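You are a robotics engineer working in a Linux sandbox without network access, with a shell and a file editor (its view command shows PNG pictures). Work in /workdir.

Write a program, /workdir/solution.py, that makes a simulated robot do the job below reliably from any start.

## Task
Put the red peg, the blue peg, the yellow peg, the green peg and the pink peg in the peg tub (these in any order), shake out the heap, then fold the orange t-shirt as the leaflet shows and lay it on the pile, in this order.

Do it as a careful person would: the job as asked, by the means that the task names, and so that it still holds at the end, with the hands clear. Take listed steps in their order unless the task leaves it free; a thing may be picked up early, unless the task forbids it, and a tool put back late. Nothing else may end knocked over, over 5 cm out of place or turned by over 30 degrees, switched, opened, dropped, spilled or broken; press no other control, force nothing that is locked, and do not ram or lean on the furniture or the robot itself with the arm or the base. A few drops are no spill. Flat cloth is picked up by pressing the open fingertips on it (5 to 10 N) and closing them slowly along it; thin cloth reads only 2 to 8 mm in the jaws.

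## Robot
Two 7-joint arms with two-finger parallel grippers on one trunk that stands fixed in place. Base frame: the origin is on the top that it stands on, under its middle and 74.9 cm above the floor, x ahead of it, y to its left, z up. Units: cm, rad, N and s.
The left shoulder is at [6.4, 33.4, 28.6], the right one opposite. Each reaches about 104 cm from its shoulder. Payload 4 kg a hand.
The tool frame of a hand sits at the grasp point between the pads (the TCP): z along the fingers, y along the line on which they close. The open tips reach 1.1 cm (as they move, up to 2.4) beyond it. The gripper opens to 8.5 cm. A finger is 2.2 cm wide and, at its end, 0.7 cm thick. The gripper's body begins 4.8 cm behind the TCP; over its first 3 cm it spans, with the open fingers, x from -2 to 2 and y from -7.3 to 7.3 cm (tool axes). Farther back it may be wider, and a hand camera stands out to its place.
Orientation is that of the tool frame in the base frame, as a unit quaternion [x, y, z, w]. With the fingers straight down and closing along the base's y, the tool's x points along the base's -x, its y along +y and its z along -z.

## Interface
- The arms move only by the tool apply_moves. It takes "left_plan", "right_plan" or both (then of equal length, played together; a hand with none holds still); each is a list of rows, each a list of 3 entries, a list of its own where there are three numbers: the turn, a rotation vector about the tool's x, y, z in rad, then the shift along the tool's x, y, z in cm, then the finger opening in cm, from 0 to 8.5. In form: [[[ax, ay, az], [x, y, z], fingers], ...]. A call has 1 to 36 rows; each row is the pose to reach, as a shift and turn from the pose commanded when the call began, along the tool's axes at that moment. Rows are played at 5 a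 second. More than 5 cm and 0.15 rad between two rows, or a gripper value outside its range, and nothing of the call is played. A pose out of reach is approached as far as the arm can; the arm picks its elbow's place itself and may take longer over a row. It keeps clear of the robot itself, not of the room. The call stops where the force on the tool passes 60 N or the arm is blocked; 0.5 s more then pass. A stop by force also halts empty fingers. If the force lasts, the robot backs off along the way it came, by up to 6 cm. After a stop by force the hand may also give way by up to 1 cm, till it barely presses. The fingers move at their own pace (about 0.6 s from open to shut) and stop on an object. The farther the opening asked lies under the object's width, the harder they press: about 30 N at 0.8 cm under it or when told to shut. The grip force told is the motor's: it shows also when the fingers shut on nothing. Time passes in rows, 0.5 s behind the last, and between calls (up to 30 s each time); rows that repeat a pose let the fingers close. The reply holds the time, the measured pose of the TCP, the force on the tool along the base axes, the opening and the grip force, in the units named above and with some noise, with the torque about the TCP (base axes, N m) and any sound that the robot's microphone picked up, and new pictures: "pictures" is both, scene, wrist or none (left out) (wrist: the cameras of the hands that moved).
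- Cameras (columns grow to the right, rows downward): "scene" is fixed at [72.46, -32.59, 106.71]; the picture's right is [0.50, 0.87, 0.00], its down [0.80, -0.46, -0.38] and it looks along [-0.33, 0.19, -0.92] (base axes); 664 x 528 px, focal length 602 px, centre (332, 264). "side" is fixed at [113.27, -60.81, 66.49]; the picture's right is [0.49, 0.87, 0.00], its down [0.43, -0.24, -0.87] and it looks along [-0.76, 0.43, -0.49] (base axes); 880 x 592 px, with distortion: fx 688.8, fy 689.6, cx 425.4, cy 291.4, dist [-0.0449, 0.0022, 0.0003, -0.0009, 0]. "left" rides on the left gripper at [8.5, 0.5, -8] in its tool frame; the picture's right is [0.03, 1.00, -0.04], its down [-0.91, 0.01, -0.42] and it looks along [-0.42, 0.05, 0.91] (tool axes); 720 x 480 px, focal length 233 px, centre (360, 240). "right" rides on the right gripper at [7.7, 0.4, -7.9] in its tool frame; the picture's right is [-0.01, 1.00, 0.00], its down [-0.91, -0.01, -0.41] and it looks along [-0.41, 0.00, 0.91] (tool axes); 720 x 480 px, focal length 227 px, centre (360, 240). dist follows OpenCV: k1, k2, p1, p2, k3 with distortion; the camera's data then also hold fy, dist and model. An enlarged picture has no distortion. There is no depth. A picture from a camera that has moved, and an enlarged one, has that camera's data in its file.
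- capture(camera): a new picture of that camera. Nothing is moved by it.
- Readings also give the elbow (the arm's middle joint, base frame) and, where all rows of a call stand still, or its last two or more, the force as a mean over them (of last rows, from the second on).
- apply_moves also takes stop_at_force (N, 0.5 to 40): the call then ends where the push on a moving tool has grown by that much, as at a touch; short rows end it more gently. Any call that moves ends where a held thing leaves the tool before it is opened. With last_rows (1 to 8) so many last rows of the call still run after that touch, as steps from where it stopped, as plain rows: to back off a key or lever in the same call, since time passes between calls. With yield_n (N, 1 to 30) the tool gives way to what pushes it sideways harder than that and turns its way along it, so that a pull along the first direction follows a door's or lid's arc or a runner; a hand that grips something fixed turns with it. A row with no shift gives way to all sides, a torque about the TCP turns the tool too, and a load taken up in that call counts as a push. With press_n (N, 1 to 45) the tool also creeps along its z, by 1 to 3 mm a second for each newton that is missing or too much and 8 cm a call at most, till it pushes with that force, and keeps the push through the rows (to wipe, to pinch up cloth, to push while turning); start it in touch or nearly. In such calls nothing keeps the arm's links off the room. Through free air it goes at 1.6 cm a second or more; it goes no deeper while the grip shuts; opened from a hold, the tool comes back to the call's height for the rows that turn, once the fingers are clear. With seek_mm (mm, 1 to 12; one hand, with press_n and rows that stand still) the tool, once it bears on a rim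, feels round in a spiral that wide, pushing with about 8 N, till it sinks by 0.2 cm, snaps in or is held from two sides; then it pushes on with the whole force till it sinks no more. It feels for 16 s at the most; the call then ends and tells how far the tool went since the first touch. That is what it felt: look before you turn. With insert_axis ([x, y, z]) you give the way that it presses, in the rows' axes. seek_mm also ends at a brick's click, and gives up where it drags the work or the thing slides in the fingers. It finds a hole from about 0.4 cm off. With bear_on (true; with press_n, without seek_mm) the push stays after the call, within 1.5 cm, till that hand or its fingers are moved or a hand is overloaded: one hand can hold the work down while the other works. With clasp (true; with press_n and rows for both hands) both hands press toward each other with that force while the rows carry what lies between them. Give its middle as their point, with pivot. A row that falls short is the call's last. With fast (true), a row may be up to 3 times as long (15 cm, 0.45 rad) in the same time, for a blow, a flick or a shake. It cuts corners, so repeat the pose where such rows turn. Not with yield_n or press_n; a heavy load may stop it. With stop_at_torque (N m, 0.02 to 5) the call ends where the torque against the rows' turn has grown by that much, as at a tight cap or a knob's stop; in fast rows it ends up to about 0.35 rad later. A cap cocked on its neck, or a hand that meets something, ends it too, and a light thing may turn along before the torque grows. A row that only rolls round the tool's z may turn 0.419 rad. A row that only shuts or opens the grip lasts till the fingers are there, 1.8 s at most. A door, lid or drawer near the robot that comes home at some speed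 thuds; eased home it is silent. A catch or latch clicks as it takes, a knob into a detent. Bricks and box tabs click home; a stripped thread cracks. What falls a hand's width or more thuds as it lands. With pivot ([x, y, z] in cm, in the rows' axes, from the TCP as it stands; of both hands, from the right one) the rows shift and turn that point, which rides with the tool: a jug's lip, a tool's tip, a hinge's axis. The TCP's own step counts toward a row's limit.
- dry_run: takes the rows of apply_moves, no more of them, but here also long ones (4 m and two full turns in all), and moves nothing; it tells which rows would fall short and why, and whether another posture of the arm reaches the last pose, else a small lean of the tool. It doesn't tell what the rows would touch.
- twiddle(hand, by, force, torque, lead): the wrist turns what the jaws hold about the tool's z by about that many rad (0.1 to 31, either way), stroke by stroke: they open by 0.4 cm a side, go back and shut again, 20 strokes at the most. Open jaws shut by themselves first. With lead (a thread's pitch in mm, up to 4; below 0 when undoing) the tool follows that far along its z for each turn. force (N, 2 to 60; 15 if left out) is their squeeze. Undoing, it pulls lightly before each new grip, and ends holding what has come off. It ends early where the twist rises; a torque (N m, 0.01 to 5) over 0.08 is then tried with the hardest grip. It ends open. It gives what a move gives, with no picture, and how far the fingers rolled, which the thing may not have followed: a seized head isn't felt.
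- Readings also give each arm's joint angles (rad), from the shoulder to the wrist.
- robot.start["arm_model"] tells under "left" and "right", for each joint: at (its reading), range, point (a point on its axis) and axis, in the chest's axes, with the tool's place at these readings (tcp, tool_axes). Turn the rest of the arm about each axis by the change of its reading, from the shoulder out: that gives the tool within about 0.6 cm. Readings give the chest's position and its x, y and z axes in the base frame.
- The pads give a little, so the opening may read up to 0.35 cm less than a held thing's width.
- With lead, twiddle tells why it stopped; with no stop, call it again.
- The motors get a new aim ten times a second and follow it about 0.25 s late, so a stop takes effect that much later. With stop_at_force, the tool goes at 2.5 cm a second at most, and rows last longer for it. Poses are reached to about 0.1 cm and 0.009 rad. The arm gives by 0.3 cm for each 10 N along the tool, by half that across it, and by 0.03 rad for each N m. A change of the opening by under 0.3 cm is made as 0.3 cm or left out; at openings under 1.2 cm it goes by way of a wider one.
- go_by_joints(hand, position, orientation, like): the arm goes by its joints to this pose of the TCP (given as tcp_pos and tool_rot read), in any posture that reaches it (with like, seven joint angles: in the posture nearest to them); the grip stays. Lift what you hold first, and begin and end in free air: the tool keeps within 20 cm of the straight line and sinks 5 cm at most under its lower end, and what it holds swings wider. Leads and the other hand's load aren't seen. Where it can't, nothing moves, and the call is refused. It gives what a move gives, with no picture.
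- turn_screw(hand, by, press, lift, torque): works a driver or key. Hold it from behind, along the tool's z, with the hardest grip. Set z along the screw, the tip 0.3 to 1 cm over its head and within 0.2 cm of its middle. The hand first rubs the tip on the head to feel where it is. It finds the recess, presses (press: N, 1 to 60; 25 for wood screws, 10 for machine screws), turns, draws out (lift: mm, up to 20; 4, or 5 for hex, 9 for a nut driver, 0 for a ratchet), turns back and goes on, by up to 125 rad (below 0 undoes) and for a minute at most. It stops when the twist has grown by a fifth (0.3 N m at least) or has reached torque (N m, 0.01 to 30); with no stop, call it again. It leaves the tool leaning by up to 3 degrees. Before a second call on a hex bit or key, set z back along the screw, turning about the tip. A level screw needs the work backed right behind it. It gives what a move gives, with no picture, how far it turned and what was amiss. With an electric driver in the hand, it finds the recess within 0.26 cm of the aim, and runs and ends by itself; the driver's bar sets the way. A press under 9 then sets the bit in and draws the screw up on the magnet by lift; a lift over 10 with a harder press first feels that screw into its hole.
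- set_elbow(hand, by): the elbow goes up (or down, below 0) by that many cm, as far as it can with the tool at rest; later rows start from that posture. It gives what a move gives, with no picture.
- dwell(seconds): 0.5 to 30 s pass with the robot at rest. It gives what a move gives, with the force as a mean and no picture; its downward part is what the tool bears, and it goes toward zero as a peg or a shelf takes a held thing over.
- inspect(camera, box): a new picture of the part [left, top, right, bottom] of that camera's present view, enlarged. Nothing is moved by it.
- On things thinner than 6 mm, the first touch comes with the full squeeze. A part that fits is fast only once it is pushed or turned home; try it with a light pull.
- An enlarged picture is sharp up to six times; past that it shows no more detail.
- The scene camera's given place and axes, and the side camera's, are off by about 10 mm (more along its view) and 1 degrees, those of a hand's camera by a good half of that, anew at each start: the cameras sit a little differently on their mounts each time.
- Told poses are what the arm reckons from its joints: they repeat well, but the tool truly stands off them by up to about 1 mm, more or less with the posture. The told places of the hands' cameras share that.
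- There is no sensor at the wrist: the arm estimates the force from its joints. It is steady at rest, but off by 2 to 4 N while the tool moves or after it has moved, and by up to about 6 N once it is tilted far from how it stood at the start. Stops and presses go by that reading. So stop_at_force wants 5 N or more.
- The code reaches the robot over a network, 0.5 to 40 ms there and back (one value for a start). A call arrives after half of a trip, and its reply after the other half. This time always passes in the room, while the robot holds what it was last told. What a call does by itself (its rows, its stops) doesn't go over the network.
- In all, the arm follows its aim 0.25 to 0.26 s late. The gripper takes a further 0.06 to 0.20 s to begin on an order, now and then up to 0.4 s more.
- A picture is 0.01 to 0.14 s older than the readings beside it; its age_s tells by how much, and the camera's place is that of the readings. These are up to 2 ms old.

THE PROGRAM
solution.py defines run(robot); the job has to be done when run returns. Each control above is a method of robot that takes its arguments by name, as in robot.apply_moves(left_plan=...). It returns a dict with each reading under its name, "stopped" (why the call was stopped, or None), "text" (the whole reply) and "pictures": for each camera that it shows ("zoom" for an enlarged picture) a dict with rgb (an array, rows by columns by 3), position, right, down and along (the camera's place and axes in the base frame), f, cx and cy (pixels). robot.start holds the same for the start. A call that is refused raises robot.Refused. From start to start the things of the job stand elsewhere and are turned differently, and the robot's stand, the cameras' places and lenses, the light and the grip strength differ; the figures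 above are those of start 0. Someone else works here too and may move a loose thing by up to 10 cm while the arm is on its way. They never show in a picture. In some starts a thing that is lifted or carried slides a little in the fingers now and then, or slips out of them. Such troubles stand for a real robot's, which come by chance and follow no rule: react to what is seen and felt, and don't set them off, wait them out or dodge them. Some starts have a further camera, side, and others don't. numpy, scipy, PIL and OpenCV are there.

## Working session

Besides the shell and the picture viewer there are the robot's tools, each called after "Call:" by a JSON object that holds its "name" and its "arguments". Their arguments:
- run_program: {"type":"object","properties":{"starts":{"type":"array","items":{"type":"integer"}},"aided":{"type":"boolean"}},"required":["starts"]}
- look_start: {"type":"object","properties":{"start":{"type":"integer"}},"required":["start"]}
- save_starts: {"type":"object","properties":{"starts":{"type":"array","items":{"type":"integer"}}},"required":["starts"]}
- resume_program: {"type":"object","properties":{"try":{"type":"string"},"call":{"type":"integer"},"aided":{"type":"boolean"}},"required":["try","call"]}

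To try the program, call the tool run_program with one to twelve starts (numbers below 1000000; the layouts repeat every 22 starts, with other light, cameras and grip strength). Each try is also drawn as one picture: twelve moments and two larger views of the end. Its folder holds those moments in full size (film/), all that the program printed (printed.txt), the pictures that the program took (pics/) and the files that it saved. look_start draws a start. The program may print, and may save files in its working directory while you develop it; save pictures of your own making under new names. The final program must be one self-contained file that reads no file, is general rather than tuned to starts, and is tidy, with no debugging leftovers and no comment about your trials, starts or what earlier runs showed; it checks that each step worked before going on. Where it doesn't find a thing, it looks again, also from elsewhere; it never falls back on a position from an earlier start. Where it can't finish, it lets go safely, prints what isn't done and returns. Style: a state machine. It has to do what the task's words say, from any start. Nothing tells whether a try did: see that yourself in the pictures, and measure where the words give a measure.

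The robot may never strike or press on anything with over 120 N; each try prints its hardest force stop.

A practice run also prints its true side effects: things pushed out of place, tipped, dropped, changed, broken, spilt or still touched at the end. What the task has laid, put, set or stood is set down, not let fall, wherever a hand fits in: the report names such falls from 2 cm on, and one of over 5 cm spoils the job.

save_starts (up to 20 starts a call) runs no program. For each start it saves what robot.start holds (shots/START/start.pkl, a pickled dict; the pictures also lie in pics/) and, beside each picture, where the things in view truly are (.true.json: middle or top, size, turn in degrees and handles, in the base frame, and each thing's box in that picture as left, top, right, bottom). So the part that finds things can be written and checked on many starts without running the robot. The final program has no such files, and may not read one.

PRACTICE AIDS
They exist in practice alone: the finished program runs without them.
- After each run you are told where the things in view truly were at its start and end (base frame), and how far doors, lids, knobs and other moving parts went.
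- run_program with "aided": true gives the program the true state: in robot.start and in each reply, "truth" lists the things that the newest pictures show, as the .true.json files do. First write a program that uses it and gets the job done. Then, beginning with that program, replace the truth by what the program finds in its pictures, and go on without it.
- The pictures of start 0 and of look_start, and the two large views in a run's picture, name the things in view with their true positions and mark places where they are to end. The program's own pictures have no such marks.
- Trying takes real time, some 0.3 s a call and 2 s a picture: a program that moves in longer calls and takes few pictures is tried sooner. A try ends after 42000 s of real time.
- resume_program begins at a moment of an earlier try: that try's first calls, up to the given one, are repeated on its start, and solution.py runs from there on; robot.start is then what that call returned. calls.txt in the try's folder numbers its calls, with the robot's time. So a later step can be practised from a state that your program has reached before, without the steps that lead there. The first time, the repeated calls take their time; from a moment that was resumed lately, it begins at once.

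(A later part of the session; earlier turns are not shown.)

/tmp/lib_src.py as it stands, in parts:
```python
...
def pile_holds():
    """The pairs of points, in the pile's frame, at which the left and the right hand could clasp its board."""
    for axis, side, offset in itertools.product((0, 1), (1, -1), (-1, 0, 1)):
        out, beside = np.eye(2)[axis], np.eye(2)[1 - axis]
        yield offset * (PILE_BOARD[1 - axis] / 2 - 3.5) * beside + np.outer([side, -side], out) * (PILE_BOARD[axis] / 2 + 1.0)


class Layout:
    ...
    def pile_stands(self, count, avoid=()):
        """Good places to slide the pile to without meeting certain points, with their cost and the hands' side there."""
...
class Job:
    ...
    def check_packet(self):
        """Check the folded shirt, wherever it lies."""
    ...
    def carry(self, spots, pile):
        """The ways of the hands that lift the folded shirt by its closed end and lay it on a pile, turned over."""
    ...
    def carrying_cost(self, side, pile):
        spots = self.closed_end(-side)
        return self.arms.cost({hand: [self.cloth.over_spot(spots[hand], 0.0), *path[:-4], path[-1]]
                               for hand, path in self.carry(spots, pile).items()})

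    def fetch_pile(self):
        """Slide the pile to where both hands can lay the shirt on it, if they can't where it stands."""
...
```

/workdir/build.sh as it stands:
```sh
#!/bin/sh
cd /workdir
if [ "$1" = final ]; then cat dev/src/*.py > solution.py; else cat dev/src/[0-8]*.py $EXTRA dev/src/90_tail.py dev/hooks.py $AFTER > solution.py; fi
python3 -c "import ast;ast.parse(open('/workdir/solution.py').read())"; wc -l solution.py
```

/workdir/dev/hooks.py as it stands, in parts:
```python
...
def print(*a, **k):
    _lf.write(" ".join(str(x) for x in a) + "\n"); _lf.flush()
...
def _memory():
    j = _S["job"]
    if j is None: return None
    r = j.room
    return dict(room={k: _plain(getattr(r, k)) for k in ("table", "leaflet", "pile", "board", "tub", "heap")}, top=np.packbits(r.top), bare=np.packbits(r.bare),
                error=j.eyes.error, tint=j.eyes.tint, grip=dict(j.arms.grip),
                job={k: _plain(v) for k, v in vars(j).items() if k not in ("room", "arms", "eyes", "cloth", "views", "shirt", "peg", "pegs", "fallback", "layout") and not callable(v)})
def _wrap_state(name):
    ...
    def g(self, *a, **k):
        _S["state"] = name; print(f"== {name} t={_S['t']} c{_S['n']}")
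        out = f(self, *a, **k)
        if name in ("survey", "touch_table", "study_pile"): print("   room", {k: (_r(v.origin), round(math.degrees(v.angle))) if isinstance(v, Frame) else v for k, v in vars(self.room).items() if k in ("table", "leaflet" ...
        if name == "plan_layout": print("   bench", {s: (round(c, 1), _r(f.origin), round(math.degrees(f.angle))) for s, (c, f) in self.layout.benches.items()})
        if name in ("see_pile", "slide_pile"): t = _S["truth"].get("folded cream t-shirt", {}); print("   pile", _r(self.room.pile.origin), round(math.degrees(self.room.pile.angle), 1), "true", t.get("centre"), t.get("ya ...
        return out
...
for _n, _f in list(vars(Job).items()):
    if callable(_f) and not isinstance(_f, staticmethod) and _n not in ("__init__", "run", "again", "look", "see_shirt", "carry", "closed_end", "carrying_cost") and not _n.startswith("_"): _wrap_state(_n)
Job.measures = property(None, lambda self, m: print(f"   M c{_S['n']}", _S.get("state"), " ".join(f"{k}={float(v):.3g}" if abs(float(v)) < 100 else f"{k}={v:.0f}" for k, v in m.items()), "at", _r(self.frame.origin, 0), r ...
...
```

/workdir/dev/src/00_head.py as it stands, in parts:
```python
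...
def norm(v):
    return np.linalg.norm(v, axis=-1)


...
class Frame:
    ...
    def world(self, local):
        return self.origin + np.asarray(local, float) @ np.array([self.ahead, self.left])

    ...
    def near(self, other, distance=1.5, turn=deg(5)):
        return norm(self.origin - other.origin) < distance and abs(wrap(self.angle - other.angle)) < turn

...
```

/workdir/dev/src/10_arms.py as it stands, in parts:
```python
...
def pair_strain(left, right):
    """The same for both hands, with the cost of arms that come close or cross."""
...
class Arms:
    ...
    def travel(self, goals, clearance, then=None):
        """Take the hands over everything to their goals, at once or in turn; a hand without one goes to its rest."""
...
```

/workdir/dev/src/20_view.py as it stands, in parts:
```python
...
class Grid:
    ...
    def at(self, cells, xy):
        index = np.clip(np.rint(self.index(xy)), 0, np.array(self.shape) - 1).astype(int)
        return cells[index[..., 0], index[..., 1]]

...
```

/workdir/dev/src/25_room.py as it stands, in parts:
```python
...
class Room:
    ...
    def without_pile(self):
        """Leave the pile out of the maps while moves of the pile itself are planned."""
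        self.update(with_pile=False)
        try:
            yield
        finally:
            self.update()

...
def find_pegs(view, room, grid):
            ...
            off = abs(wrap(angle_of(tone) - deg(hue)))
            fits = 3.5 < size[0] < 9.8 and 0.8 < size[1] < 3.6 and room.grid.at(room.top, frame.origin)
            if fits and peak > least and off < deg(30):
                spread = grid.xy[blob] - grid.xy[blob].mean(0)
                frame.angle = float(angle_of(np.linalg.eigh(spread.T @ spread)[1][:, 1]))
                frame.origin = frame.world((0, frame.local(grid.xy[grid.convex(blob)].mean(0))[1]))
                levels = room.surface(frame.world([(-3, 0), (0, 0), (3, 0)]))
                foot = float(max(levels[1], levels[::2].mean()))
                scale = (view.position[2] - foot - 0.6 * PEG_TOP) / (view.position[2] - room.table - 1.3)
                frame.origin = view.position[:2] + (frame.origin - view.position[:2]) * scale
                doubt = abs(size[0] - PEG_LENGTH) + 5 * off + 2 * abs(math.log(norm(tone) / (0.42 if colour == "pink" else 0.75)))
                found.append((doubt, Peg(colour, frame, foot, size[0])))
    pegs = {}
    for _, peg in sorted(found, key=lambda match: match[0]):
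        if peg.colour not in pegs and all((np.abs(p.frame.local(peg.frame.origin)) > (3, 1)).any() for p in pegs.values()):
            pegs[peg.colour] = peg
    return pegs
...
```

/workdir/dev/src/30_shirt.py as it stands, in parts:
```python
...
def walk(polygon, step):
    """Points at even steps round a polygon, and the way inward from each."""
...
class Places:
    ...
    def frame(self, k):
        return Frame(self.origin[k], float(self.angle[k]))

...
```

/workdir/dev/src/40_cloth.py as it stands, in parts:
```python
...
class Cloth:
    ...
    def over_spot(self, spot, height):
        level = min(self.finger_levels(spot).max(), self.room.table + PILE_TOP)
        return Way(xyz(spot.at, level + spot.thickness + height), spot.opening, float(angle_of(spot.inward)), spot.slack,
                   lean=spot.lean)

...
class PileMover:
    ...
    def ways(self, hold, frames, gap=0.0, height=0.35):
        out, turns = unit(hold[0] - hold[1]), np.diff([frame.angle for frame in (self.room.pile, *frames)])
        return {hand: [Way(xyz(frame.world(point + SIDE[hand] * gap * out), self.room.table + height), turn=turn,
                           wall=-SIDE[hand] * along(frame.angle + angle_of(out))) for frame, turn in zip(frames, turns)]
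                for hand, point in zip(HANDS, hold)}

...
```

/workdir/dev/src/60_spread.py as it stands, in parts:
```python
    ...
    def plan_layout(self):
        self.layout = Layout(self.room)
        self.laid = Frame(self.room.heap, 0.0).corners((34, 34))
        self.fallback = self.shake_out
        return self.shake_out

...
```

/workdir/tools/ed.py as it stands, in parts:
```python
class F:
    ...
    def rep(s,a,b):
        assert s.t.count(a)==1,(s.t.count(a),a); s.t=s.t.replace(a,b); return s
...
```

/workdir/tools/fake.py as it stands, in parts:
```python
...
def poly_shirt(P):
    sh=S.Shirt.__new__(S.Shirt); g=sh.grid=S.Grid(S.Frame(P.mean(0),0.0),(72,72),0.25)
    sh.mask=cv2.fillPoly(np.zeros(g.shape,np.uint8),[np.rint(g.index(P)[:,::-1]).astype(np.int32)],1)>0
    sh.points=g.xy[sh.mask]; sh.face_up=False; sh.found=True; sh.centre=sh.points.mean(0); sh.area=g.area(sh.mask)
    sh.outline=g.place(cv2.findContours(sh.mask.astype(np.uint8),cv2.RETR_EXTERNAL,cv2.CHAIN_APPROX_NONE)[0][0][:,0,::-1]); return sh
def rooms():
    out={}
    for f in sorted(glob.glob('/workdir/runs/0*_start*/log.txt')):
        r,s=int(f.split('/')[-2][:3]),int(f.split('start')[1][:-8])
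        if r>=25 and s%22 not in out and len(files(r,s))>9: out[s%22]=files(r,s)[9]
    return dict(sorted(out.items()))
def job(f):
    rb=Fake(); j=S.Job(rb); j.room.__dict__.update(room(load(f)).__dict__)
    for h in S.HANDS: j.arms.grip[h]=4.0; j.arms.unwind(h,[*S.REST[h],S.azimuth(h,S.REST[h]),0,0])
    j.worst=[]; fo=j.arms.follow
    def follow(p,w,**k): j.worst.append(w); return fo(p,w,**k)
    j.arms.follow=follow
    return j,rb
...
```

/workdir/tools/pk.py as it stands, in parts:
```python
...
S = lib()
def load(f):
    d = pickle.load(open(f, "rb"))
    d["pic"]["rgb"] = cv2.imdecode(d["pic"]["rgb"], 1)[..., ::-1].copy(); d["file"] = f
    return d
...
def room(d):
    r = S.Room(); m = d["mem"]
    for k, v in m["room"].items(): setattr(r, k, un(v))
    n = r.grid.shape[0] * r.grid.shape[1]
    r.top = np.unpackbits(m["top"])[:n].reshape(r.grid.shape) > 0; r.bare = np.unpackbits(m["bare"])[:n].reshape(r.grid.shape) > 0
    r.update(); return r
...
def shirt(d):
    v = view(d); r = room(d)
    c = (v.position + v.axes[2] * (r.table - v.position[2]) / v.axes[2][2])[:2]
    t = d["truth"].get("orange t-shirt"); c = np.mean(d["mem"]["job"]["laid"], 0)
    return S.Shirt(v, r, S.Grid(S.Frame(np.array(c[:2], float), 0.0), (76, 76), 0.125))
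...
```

```bash
cd /workdir/tools && head -20 pk.py && (timeout 570 python3 dry.py cant > /tmp/dry_cant.txt 2>&1 & timeout 570 python3 dry.py across > /tmp/dry_across.txt 2>&1; wait; cat /tmp/dry_cant.txt /tmp/dry_across.txt)
```

```text
"""helpers to load saved pictures of runs"""
import sys, glob, pickle, types, os
import numpy as np, cv2
def lib():
    src = "".join(open(f).read() for f in sorted(glob.glob("/workdir/dev/src/*.py")))
    open("/tmp/lib_src.py", "w").write(src)
    m = types.ModuleType("sol"); sys.modules["sol"] = m
    exec(compile(src, "/tmp/lib_src.py", "exec"), m.__dict__)
    return m
S = lib()
def load(f):
    d = pickle.load(open(f, "rb"))
    d["pic"]["rgb"] = cv2.imdecode(d["pic"]["rgb"], 1)[..., ::-1].copy(); d["file"] = f
    return d
def files(run, s): return sorted(glob.glob(f"/workdir/runs/{run:03d}_start{s}/p[0-9]*.pkl"))
def un(v): return S.Frame(v[1], v[2]) if isinstance(v, tuple) and len(v) == 3 and isinstance(v[0], str) and v[0] == "F" else v
def room(d):
    r = S.Room(); m = d["mem"]
    for k, v in m["room"].items(): setattr(r, k, un(v))
    n = r.grid.shape[0] * r.grid.shape[1]
0 side  1 bench 9.1 [50.  8.] 280 hem 1 shou 3 side 1 hem 3 pile 7 [77. -2.] 52 pile 3 pile 7 sim 133 cpu 20
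0 side -1 bench 6.9 [78. -4.] 190 hem 2 shou 1 side 3 hem 3 pile 3 [ 74. -14.] 67 pile 3 pile 7 sim 130 cpu 18
2 side  1 bench 11.1 [ 48. -26.] 80 hem 1 shou 1 side 1 hem 12 pile 5 [ 79. -10.] 51 pile 7 pile 5 sim 132 cpu 25
2 side -1 bench 11.6 [ 48. -26.] 80 hem 1 shou 1 side 1 hem 12 pile 5 [ 79. -10.] 51 pile 7 pile 5 sim 132 cpu 24
3 side  1 bench 12.4 [ 54. -30.] 90 hem 3 shou 1 side 1 hem 4 !the arms can pile 51 [ 94. -12.] 111 !the arms can pile 37 pile 0 sim 83 cpu 20
3 side -1 bench 6.8 [ 78. -10.] 190 hem 2 shou 1 side 4 hem 3 pile 7 [ 79. -12.] 51 pile 2 pile 7 sim 131 cpu 20
4 side  1 bench 8.3 [48.  8.] 280 hem 1 shou 2 side 1 hem 3 pile 11 [80. -6.] 63 pile 3 pile 11 sim 129 cpu 20
4 side -1 bench 5.5 [74. -4.] 200 hem 2 shou 1 side 3 hem 11 pile 5 [ 74. -18.] 63 pile 3 pile 5 sim 131 cpu 20
5 side  1 bench 9.5 [50.  8.] 280 hem 1 shou 3 side 1 hem 3 pile 5 [ 80. -12.] 76 pile 4 pile 5 sim 126 cpu 19
5 side -1 bench 7.4 [ 76. -16.] 170 hem 3 shou 1 side 2 hem 4 pile 5 [ 74. -12.] 61 pile 3 pile 9 sim 126 cpu 20
6 side  1 bench 11.0 [ 48. -34.] 80 hem 2 shou 0 side 1 hem 2 !the arms can pile 53 [ 85. -22.] 72 pile 6 pile 0 sim 109 cpu 20
6 side -1 bench 10.2 [ 50. -32.] 90 hem 3 shou 1 side 1 hem 4 !the arms can pile 64 [ 73. -22.] 162 pile 9 !the arms can pile 61 sim 114 cpu 23
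7 side  1 bench 10.1 [48.  6.] 280 hem 1 shou 3 side 1 hem 3 pile 4 [ 81. -14.] 58 pile 3 pile 4 sim 133 cpu 21
7 side -1 bench 10.4 [ 58. -32.] 100 hem 3 shou 1 side 1 hem 5 pile 10 [ 66. -26.] 28 pile 19 pile 6 sim 143 cpu 25
8 side  1 bench 10.7 [48. 18.] 280 hem 1 shou 1 side 1 hem 11 pile 13 [74.  5.] 123 pile 6 pile 17 sim 127 cpu 23
8 side -1 bench 8.8 [ 58. -20.] 100 hem 2 shou 1 side 1 hem 11 !the arms can pile 83 [92. -7.] 123 !the arms can pile 92 pile 0 sim 83 cpu 23
9 side  1 bench 5.7 [44. 10.] 290 hem 1 shou 2 side 1 hem 4 pile 9 [80. -5.] 67 pile 3 pile 9 sim 131 cpu 21
9 side -1 bench 6.7 [ 56. -26.] 100 hem 2 shou 1 side 1 hem 10 !the arms can pile 141 [89. -8.] 127 pile 22 pile 0 sim 124 cpu 29
10 side  1 bench 11.4 [ 50. -26.] 90 hem 2 shou 1 side 1 hem 11 pile 2 [ 71. -11.] 46 pile 25 pile 1 sim 130 cpu 26
10 side -1 bench 10.1 [ 50. -26.] 90 hem 2 shou 1 side 1 hem 11 pile 2 [ 71. -11.] 46 pile 25 pile 1 sim 130 cpu 26
13 side  1 bench 7.0 [46.  8.] 290 hem 1 shou 3 side 1 hem 4 pile 2 [81. -7.] 68 pile 3 pile 3 sim 131 cpu 19
13 side -1 bench 5.3 [ 76. -12.] 180 hem 1 shou 1 side 3 hem 2 pile 8 [ 75. -16.] 38 pile 2 pile 8 sim 131 cpu 22
17 side  1 bench 16.9 [36. 32.] 260 hem 6 shou 1 side 2 hem 3 pile 0 [35. 42.] 162 pile 2 pile 0 sim 142 cpu 23
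17 side -1 bench 16.3 [38. 30.] 250 hem 3 shou 1 side 8 hem 3 pile 0 [35. 42.] 162 pile 2 pile 0 sim 142 cpu 25
21 side  1 bench 0.8 [30. -2.] 350 hem 1 shou 0 side 1 hem 3 pile 0 [54. 27.] 167 pile 3 pile 0 sim 121 cpu 19
0 side  1 bench 9.1 [50.  8.] 280 hem 1 shou 2 side 1 hem 5 pile 3 [74. -2.] 112 pile 9 pile 7 sim 127 cpu 21
0 side -1 bench 6.9 [78. -4.] 190 hem 1 shou 1 side 26 hem 4 pile 3 [ 74. -14.] 67 pile 4 pile 7 sim 131 cpu 24
2 side  1 bench 11.1 [ 48. -26.] 80 hem 1 shou 1 side 2 hem 2 pile 5 [ 79. -10.] 51 pile 3 pile 5 sim 128 cpu 21
2 side -1 bench 11.6 [ 48. -26.] 80 hem 1 shou 1 side 2 hem 2 pile 5 [ 79. -10.] 51 pile 3 pile 5 sim 128 cpu 19
3 side  1 bench 12.4 [ 54. -30.] 90 hem 2 shou 1 side 1 hem 2 pile 3 [ 70. -21.] 36 pile 4 pile 3 sim 136 cpu 21
3 side -1 bench 6.8 [ 78. -10.] 190 hem 1 shou 1 side 24 hem 4 pile 1 [ 76. -18.] 66 pile 5 pile 3 sim 131 cpu 23
4 side  1 bench 8.3 [48.  8.] 280 hem 1 shou 1 side 1 hem 3 pile 5 [74. -6.] 123 pile 6 pile 5 sim 136 cpu 22
4 side -1 bench 5.5 [74. -4.] 200 hem 1 shou 1 side 5 hem 3 pile 5 [ 74. -18.] 63 pile 4 pile 5 sim 126 cpu 21
5 side  1 bench 9.5 [50.  8.] 280 hem 1 shou 1 side 1 hem 3 pile 5 [ 80. -12.] 76 pile 3 pile 5 sim 126 cpu 22
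5 side -1 bench 7.4 [ 76. -16.] 170 hem 1 shou 1 side 5 hem 4 pile 5 [ 74. -12.] 61 pile 3 pile 9 sim 126 cpu 22
6 side  1 bench 11.0 [ 48. -34.] 80 hem 1 shou 1 side 1 hem 2 !the arms can pile 53 [ 85. -22.] 72 pile 7 pile 0 sim 107 cpu 20
6 side -1 bench 10.2 [ 50. -32.] 90 hem 2 shou 1 side 3 hem 3 pile 2 [ 73. -16.] 57 pile 4 pile 2 sim 132 cpu 21
7 side  1 bench 10.1 [48.  6.] 280 hem 1 shou 1 side 2 hem 4 pile 4 [ 81. -14.] 58 pile 3 pile 4 sim 134 cpu 21
7 side -1 bench 10.4 [ 58. -32.] 100 hem 2 shou 1 side 3 hem 3 pile 3 [ 72. -23.] 43 pile 3 pile 4 sim 138 cpu 23
8 side  1 bench 10.7 [48. 18.] 280 hem 1 shou 1 side 1 hem 2 pile 13 [74.  5.] 123 pile 5 pile 17 sim 129 cpu 21
8 side -1 bench 8.8 [ 58. -20.] 100 hem 1 shou 1 side 2 hem 3 !the arms can pile 83 [92. -7.] 123 !the arms can pile 93 pile 0 sim 81 cpu 20
9 side  1 bench 5.7 [44. 10.] 290 hem 1 shou 1 side 1 hem 4 pile 9 [74. -2.] 127 pile 7 pile 9 sim 130 cpu 26
9 side -1 bench 6.7 [ 56. -26.] 100 hem 1 shou 1 side 1 hem 3 !the arms can pile 141 [89. -8.] 127 pile 21 pile 0 sim 119 cpu 26
10 side  1 bench 11.4 [ 50. -26.] 90 hem 2 shou 1 side 1 hem 2 pile 2 [ 71. -11.] 46 pile 4 pile 1 sim 129 cpu 22
10 side -1 bench 10.1 [ 50. -26.] 90 hem 2 shou 1 side 1 hem 2 pile 2 [ 71. -11.] 46 pile 4 pile 1 sim 129 cpu 22
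13 side  1 bench 7.0 [46.  8.] 290 hem 1 shou 1 side 1 hem 4 pile 1 [78. -1.] 113 pile 7 pile 1 sim 128 cpu 21
13 side -1 bench 5.3 [ 76. -12.] 180 hem 1 shou 1 side 3 hem 3 pile 8 [ 75. -16.] 38 pile 4 pile 8 sim 130 cpu 21
17 side  1 bench 16.9 [36. 32.] 260 hem 2 shou 1 side 8 hem 3 pile 0 [35. 42.] 162 pile 2 pile 0 sim 141 cpu 26
17 side -1 bench 16.3 [38. 30.] 250 hem 2 shou 2 side 5 hem 3 pile 0 [35. 42.] 162 pile 2 pile 0 sim 136 cpu 25
21 side  1 bench 0.8 [30. -2.] 350 hem 1 shou 0 side 1 hem 2 pile 0 [54. 27.] 167 pile 3 pile 0 sim 121 cpu 20
```

```bash
cd /workdir/tools && cat > dbg.py <<'E'
from fake import *
import traceback
S.STYLE='cant'
for s,side in ((8,-1),(9,-1),(3,1),(6,1)):
    j,rb=job(rooms()[s]); j.plan_layout(); cost,fr=j.layout.benches[side]
    j.see_shirt=lambda h=0: j.shirt; j.see_pile=lambda: (j.arms.travel({},16),j.room.pile)[1]
    j.frame=fr; j.shirt=poly_shirt(fr.world([(20,9),(42,9),(42,-9),(20,-9)])); j.visits['fold']=1; j.check_packet()
    print(s,'pile',j.room.pile.origin.round(),round(math.degrees(j.room.pile.angle)),'leaflet',j.room.leaflet.origin.round(),round(math.degrees(j.room.leaflet.angle)),'tub',j.room.tub.origin.round(),'packet',j.frame.origin.round())
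    pl=j.mover.plan
    def plan(g):
        o=pl(g); print('  plan',g.origin.round(),round(math.degrees(g.angle)),round(o[0],1),o[1].tolist(),len(o[2])); return o
    j.mover.plan=plan
    j.worst=[]
    try: j.fetch_pile()
    except S.Trouble: print(traceback.format_exc().split('\n')[3:8])
    print(np.round(j.worst))
    for c,st,sd in sorted(j.layout.pile_stands(5,S.walk(j.shirt.outline,5.0)[0]),key=lambda s:s[0]):
        with j.room.without_pile(): print('   ',round(c,1),st.origin.round(),round(math.degrees(st.angle)),sd,round(j.carrying_cost(sd,st),1),round(pl(st)[0],1))
E
python3 dbg.py
```

```text
8 pile [92. -7.] 123 leaflet [50. 34.] -2 tub [27. -4.] packet [53. 10.]
  plan [ 62. -13.] 198 12.4 [[14.0, 7.0], [-14.0, 7.0]] 6
  plan [ 71. -10.] 198 71.0 [[14.0, 0.0], [-14.0, 0.0]] 6
  plan [77. -7.] 213 141.5 [[9.5, -11.5], [9.5, 11.5]] 7
  plan [ 62. -13.] 198 12.4 [[14.0, 7.0], [-14.0, 7.0]] 6
['         ~~~~~~~~~~~~^^', '  File "/tmp/lib_src.py", line 1934, in fetch_pile', '    self.mover.slide(stand)', '    ~~~~~~~~~~~~~~~~^^^^^^^', '  File "/tmp/lib_src.py", line 1391, in slide']
[83.]
    3.1 [ 71. -10.] 198 -1 19.3 71.0
    3.4 [77. -7.] 213 -1 19.7 141.5
    3.6 [80. -1.] 153 -1 35.4 92.3
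    3.7 [ 62. -13.] 198 -1 14.9 12.4
    3.8 [77. -7.] 138 -1 37.0 8.5
    4.3 [ 71. -10.] 48 1 24.0 8.5
    4.4 [74. -7.] 63 1 27.2 8.5
    5.1 [77. -4.] 48 1 22.9 8.5
    5.3 [ 65. -13.] 33 1 20.1 8.5
    5.6 [77. -4.] 78 1 35.0 8.5
9 pile [89. -8.] 127 leaflet [48. 30.] 2 tub [ 23. -10.] packet [51.  4.]
  plan [ 71. -14.] 217 43.9 [[14.0, 0.0], [-14.0, 0.0]] 7
  plan [ 68. -17.] 202 13.8 [[14.0, 0.0], [-14.0, 0.0]] 6
  plan [ 77. -14.] 202 119.8 [[9.5, -11.5], [9.5, 11.5]] 6
  plan [ 68. -17.] 202 13.8 [[14.0, 0.0], [-14.0, 0.0]] 6
['         ~~~~~~~~~~~~^^', '  File "/tmp/lib_src.py", line 1934, in fetch_pile', '    self.mover.slide(stand)', '    ~~~~~~~~~~~~~~~~^^^^^^^', '  File "/tmp/lib_src.py", line 1391, in slide']
[141.]
    2.9 [ 71. -14.] 217 -1 14.2 43.9
    3.0 [77. -8.] 172 -1 28.0 98.9
    3.1 [80.  1.] 142 -1 37.9 7.5
    3.2 [ 68. -17.] 202 -1 16.2 13.8
    3.3 [ 77. -14.] 202 -1 19.5 119.8
    3.8 [ 71. -14.] 52 1 24.5 5.7
    4.2 [74. -8.] 67 1 26.9 5.7
    5.3 [ 77. -11.] 37 1 19.3 7.3
    5.4 [80. -8.] 52 1 24.0 5.7
    5.6 [80. -2.] 67 1 26.0 5.7
3 pile [ 94. -12.] 111 leaflet [60. 24.] 2 tub [ 27. -13.] packet [55.  1.]
  plan [ 61. -24.] 186 7.5 [[14.0, 7.0], [-14.0, 7.0]] 6
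  plan [ 79. -12.] 171 116.1 [[14.0, 7.0], [-14.0, 7.0]] 5
  plan [ 64. -24.] 21 5.9 [[14.0, 7.0], [-14.0, 7.0]] 7
  plan [ 61. -24.] 186 7.5 [[14.0, 7.0], [-14.0, 7.0]] 6
['         ~~~~~~~~~~~~^^', '  File "/tmp/lib_src.py", line 1934, in fetch_pile', '    self.mover.slide(stand)', '    ~~~~~~~~~~~~~~~~^^^^^^^', '  File "/tmp/lib_src.py", line 1391, in slide']
[51.]
    4.2 [ 79. -12.] 171 -1 26.5 116.1
    4.3 [ 73. -18.] 51 1 34.9 2.5
    4.4 [ 70. -21.] 36 1 30.3 0.8
    4.8 [ 64. -24.] 21 1 26.6 5.9
    4.8 [82. -9.] 156 -1 34.5 112.2
    5.0 [ 76. -15.] 66 1 41.3 0.8
    5.0 [ 79. -15.] 141 -1 38.1 13.7
    5.0 [ 61. -24.] 186 -1 16.6 7.5
    5.0 [82. -6.] 126 -1 37.5 0.9
    5.4 [ 79. -12.] 51 1 33.1 6.2
6 pile [ 85. -22.] 72 leaflet [70. 23.] 6 tub [ 24. -11.] packet [54. -4.]
  plan [ 79. -13.] -3 116.7 [[-9.5, 11.5], [-9.5, -11.5]] 6
  plan [ 76. -22.] 162 46.2 [[14.0, 7.0], [-14.0, 7.0]] 7
  plan [ 79. -13.] 162 86.3 [[14.0, 7.0], [-14.0, 7.0]] 7
  plan [ 76. -22.] 162 46.2 [[14.0, 7.0], [-14.0, 7.0]] 7
['         ~~~~~~~~~~~~^^', '  File "/tmp/lib_src.py", line 1934, in fetch_pile', '    self.mover.slide(stand)', '    ~~~~~~~~~~~~~~~~^^^^^^^', '  File "/tmp/lib_src.py", line 1391, in slide']
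[53.]
    4.3 [ 79. -13.] 162 -1 26.6 86.3
    4.6 [ 76. -13.] 72 1 44.3 0.7
    4.8 [ 76. -19.] 57 1 41.3 1.0
    5.2 [ 82. -10.] 147 -1 35.9 77.2
    5.7 [ 76. -22.] 162 -1 23.8 46.2
    5.7 [ 82. -10.] 117 -1 41.2 0.7
    5.8 [ 82. -10.] 57 1 37.5 5.3
    5.8 [ 79. -19.] 147 -1 36.9 37.8
    6.6 [ 82. -16.] 42 1 32.2 40.3
    7.2 [ 79. -13.] -3 1 21.0 116.7
```

```bash
cd /workdir/tools && cat ed.py && python3 - <<'E'
from ed import F
with F('35') as f:
    f.rep("""        sliding = np.min([sum(pair_strain(p.at(left), p.at(right)) for p in (start, stands)) for left, right in pile_holds()], 0)
        with room.without_pile():
            sliding = 0.5 * sliding + 2""","""        sliding = np.min([sum(pair_strain(p.at(left + out * (left - right)), p.at(right + out * (right - left)))
                              for p in (start, stands) for out in (0, 0.45)) for left, right in pile_holds()], 0)
        with room.without_pile():
            sliding = 0.4 * sliding + 2""")
with F('40') as f:
    f.rep("self.arms.plan(self.ways(hold, frames[::len(frames) - 1]), False)[1] for hold in likely[:4]]","self.arms.plan(self.ways(hold, frames, 1.5), False)[1] for hold in likely[:4]]")
with F('70') as f:
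    f.rep("""        return self.arms.cost({hand: [self.cloth.over_spot(spots[hand], 0.0), *path[:-4], path[-1]]
                               for hand, path in self.carry(spots, pile).items()})
""","""        _, worst, total = self.arms.plan({hand: [self.cloth.over_spot(spots[hand], 0.0), *path]
                                          for hand, path in self.carry(spots, pile).items()}, from_here=False)
        return worst + 0.5 * total
""")
    f.rep("""        _, stand = min(stands[:3], key=lambda s: s[0] + (0 if s[1].near(pile) else self.mover.plan(s[1])[0]))
""","""        least, stand = np.inf, pile
        for cost, other in stands:
            if cost < least and not other.near(pile):
                cost += 1.5 * self.mover.plan(other)[0]
            if cost < least:
                least, stand = cost, other
""")
E
python3 dbg.py
```

```text
class F:
    def __init__(s,n): import glob; s.p=glob.glob(f'/workdir/dev/src/{n}_*.py')[0] if n[0].isdigit() else '/workdir/'+n; s.t=open(s.p).read()
    def rep(s,a,b):
        assert s.t.count(a)==1,(s.t.count(a),a); s.t=s.t.replace(a,b); return s
    def between(s,a,b,new):
        i=s.t.index(a); j=s.t.index(b,i) if b else len(s.t); s.t=s.t[:i]+new+s.t[j:]; return s
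    def __enter__(s): return s
    def __exit__(s,e,*a):
        if e is None: open(s.p,'w').write(s.t)
8 pile [92. -7.] 123 leaflet [50. 34.] -2 tub [27. -4.] packet [53. 10.]
  plan [ 65. -13.] 33 13.5 [[14.0, 7.0], [-14.0, 7.0]] 7
  plan [ 71. -10.] 48 12.8 [[14.0, 7.0], [-14.0, 7.0]] 6
  plan [77. -4.] 48 12.7 [[14.0, 7.0], [-14.0, 7.0]] 6
  plan [ 68. -13.] 183 91.6 [[14.0, 7.0], [-14.0, 7.0]] 5
  plan [74. -7.] 63 12.0 [[14.0, 7.0], [-14.0, 7.0]] 5
  plan [77. -4.] 78 12.0 [[14.0, 7.0], [-14.0, 7.0]] 4
  plan [ 77. -10.] 168 119.4 [[14.0, 7.0], [-14.0, 7.0]] 4
  plan [80. -1.] 153 106.4 [[14.0, 7.0], [-14.0, 7.0]] 3
  plan [77. -7.] 138 12.8 [[14.0, 7.0], [-14.0, 7.0]] 3
  plan [83.  2.] 123 12.0 [[14.0, 7.0], [-14.0, 7.0]] 2
  plan [ 65. -13.] 33 13.5 [[14.0, 7.0], [-14.0, 7.0]] 7
[13. 13.  1.  1.]
    0.5 [ 65. -13.] 33 1 13.2 0.3
    3.3 [ 56. -16.] 3 1 11.3 0.3
    3.4 [ 71. -10.] 18 1 11.0 0.4
    3.6 [ 68. -13.] 3 1 11.6 0.3
    4.4 [ 71. -10.] 48 1 15.4 0.4
    6.1 [80. -7.] 108 -1 31.5 0.7
    7.0 [86.  2.] 123 -1 34.8 1.2
    8.9 [86.  8.] 108 -1 30.9 2.9
    9.1 [ 83. -10.] 123 -1 41.7 1.1
    9.5 [83. -1.] 93 -1 34.1 0.9
9 pile [89. -8.] 127 leaflet [48. 30.] 2 tub [ 23. -10.] packet [51.  4.]
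  plan [ 71. -14.] 217 94.7 [[9.5, -11.5], [9.5, 11.5]] 7
  plan [ 68. -17.] 202 94.7 [[9.5, -11.5], [9.5, 11.5]] 6
  plan [ 77. -11.] 37 11.7 [[14.0, 7.0], [-14.0, 7.0]] 7
  plan [ 71. -14.] 52 7.3 [[14.0, 7.0], [-14.0, 7.0]] 6
  plan [ 77. -14.] 202 94.7 [[9.5, -11.5], [9.5, 11.5]] 6
  plan [80. -8.] 52 7.3 [[14.0, 7.0], [-14.0, 7.0]] 6
  plan [74. -8.] 67 7.3 [[14.0, 7.0], [-14.0, 7.0]] 5
  plan [80. -2.] 67 7.3 [[14.0, 7.0], [-14.0, 7.0]] 5
  plan [77. -8.] 172 94.7 [[9.5, -11.5], [9.5, 11.5]] 4
  plan [ 71. -14.] 52 7.3 [[14.0, 7.0], [-14.0, 7.0]] 6
[9. 8. 1. 1.]
    1.2 [ 71. -14.] 52 1 16.9 0.4
    3.6 [74. -8.] 67 1 18.8 0.7
    3.6 [ 68. -17.] 22 1 13.2 0.7
    3.8 [80.  1.] 127 -1 33.3 0.7
    4.5 [ 77. -11.] 37 1 14.6 0.7
    4.7 [80. -5.] 112 -1 32.3 0.7
    4.8 [80.  7.] 142 -1 29.9 11.6
    4.9 [80. -8.] 52 1 17.4 6.2
    5.0 [ 80. -11.] 127 -1 35.4 0.7
    5.2 [83. -2.] 142 -1 32.8 31.2
3 pile [ 94. -12.] 111 leaflet [60. 24.] 2 tub [ 27. -13.] packet [55.  1.]
  plan [ 61. -24.] 186 58.9 [[14.0, 7.0], [-14.0, 7.0]] 6
  plan [ 64. -24.] 21 7.0 [[14.0, 7.0], [-14.0, 7.0]] 7
  plan [ 70. -21.] 36 3.9 [[14.0, 7.0], [-14.0, 7.0]] 6
  plan [ 73. -18.] 51 3.9 [[14.0, 7.0], [-14.0, 7.0]] 5
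  plan [ 79. -12.] 51 7.1 [[14.0, 7.0], [-14.0, 7.0]] 5
  plan [ 79. -12.] 171 135.0 [[14.0, 7.0], [-14.0, 7.0]] 5
  plan [ 70. -21.] 36 3.9 [[14.0, 7.0], [-14.0, 7.0]] 6
[4. 4. 5. 1.]
    1.4 [ 70. -21.] 36 1 33.0 0.3
    3.5 [ 73. -18.] 51 1 35.4 2.7
    3.6 [ 64. -24.] 21 1 30.9 0.5
    4.6 [ 76. -15.] 66 1 38.9 3.9
    4.7 [ 55. -27.] 6 1 28.6 0.3
    6.4 [82. -6.] 111 -1 33.8 3.5
    7.1 [85. -3.] 126 -1 38.4 3.6
    7.3 [ 79. -12.] 96 -1 31.6 2.8
    9.5 [ 76. -18.] 81 -1 34.3 1.5
    10.4 [88.  0.] 111 -1 40.7 5.6
6 pile [ 85. -22.] 72 leaflet [70. 23.] 6 tub [ 24. -11.] packet [52. -6.]
  plan [ 76. -19.] 162 63.4 [[14.0, 7.0], [-14.0, 7.0]] 7
  plan [ 79. -10.] 42 13.7 [[14.0, 7.0], [-14.0, 7.0]] 3
  plan [ 79. -10.] 162 106.3 [[14.0, 7.0], [-14.0, 7.0]] 7
  plan [ 79. -19.] 42 27.2 [[14.0, 7.0], [-14.0, 7.0]] 3
  plan [ 76. -16.] 57 2.1 [[14.0, 7.0], [-14.0, 7.0]] 2
  plan [ 79. -16.] 147 52.7 [[14.0, 7.0], [-14.0, 7.0]] 6
  plan [ 76. -16.] 57 2.1 [[14.0, 7.0], [-14.0, 7.0]] 2
[2. 2. 2. 1.]
    2.3 [ 76. -16.] 57 1 29.5 2.1
    4.6 [ 73. -19.] 72 1 79.4 2.1
    4.9 [ 79. -13.] 117 -1 33.1 2.1
    5.1 [ 79. -19.] 42 1 26.5 5.7
    5.1 [ 79. -10.] 72 1 78.2 5.3
    5.4 [ 82. -10.] 132 -1 39.4 3.3
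    5.7 [ 79. -19.] 147 -1 37.2 53.1
    5.7 [79. -7.] 102 -1 32.2 7.8
    5.9 [ 82. -10.] 42 1 26.1 5.5
    6.7 [ 76. -10.] 87 -1 30.3 6.2
```

```bash
cd /workdir && ls shots | tr '\n' ' '; ls dev; cd tools && python3 - <<'E'
from ed import F
with F('dev/hooks.py') as f:
    f.rep('"fallback", "layout")','"fallback", "layout", "mover", "stands_tried")')
    f.rep('"closed_end", "carrying_cost")','"closed_end", "carrying_cost", "done", "good_enough", "on_pile", "corner_spot")')
    f.rep('("see_pile", "slide_pile")','("see_pile",)')
E
cat > styles.py <<'E'
"""styles.py 0:cant 3:sweep ... -> dev/style.py"""
import sys,pickle
T={}
for a in sys.argv[1:]:
    s,st=a.split(':'); d=pickle.load(open(f'/workdir/shots/{s}/start.pkl','rb'))
    T[tuple(round(float(v),1) for v in d['pictures']['scene']['position'])]=st
open('/workdir/dev/style.py','w').write(f'''
_run0 = run
def run(robot):
    global STYLE
    T = {T}
    STYLE = T[min(T, key=lambda k: norm(np.subtract(k, robot.start["pictures"]["scene"]["position"])))]
    print("STYLE", STYLE)
    _run0(robot)
''')
print(len(T))
E
python3 styles.py 0:cant 2:across 3:sweep 4:across 5:cant 7:sweep 9:across 11:cant 12:sweep 13:across 15:cant 18:sweep; cd ..; AFTER=dev/style.py ./build.sh; cat tools/rep.sh tools/seq.py tools/pick.py
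```

```text
0 1 10 11 12 13 14 15 16 17 18 19 2 20 21 22 23 24 25 26 27 28 29 3 30 31 32 33 34 35 36 37 38 39 4 5 6 7 8 9 aid1.py
base0.py
e1.py
e10.py
e11.py
e12.py
e13.py
e14.py
e15.py
e16.py
e17.py
e18.py
e2.py
e3.py
e4.py
e5.py
e6.py
e7.py
e8.py
e8b.py
e9.py
hooks.py
src
upto_pegs.py
12
2083 solution.py
#!/bin/sh
# compact report of a run: tools/rep.sh RUN [pattern]
for d in $(ls -d /workdir/runs/$(printf %03d $1)_start* | sort -V); do echo "## ${d##*start}"; grep -E "${2:-!!|REFUSED|^[a-z_]+: |^Not|END|Error|^   M |plan worst (1[5-9]|[2-9][0-9])}" $d/log.txt | grep -v TOUCH | sed -E 's/\[[0-9]+s\] t=[0-9.]+ //; s/^ +//; s/ qL.*//' | cut -c1-${W:-230}; done
"""tools/seq.py RUN starts...: a row of small top views per start"""
import sys; sys.path.insert(0,'/workdir/tools')
from pk import *
run=int(sys.argv[1]); rows=[]; N=int(os.environ.get('N',12)); C=float(os.environ.get('C',0.4))
for s in map(int,sys.argv[2:]):
    ims=[]
    for d in zooms(run,s):
        if d['state'] in ('shake_out','trail','lay_on_pile','slide_pile','see_pile') and not os.environ.get('ALL'): continue
        im,px=ortho(d,np.mean(d['mem']['job']['laid'],0),(64,64),C/2,0.3); im=cv2.resize(im,None,fx=.5,fy=.5,interpolation=cv2.INTER_AREA)
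        label(im,f"{s}:{int(d['file'][-7:-4])} {d['state'][:5]}"); ims.append(im)
    rows+=ims+[ims[0]*0]*(-len(ims)%N) if ims else []
sheet(rows,'/workdir/view/a.png',N)
"""tools/pick.py RUN start:call ... -> larger top views"""
import sys; sys.path.insert(0,'/workdir/tools')
from pk import *
run=int(sys.argv[1]); ims=[]; C=float(os.environ.get('C',0.125)); Z=float(os.environ.get('Z',56))
for a in sys.argv[2:]:
    p=list(map(int,a.split(':'))); r,s,c=([run]+p)[-3:]
    d=load(f"/workdir/runs/{r:03d}_start{s}/p{c:03d}.pkl"); t=d['truth'].get('orange t-shirt')
    im,px=ortho(d,t['centre'] if t else np.mean(d['mem']['job']['laid'],0),(Z,Z),C,t['centre'][2] if t else 0.3)
    label(im,f"{a} {d['state']} "+(f"open {t['lies_open']} top {t['top_z']-d['mem']['room']['table']:.1f}" if t else '')); ims.append(im)
sheet(ims,'/workdir/view/a.png',int(os.environ.get('N',4)))
```

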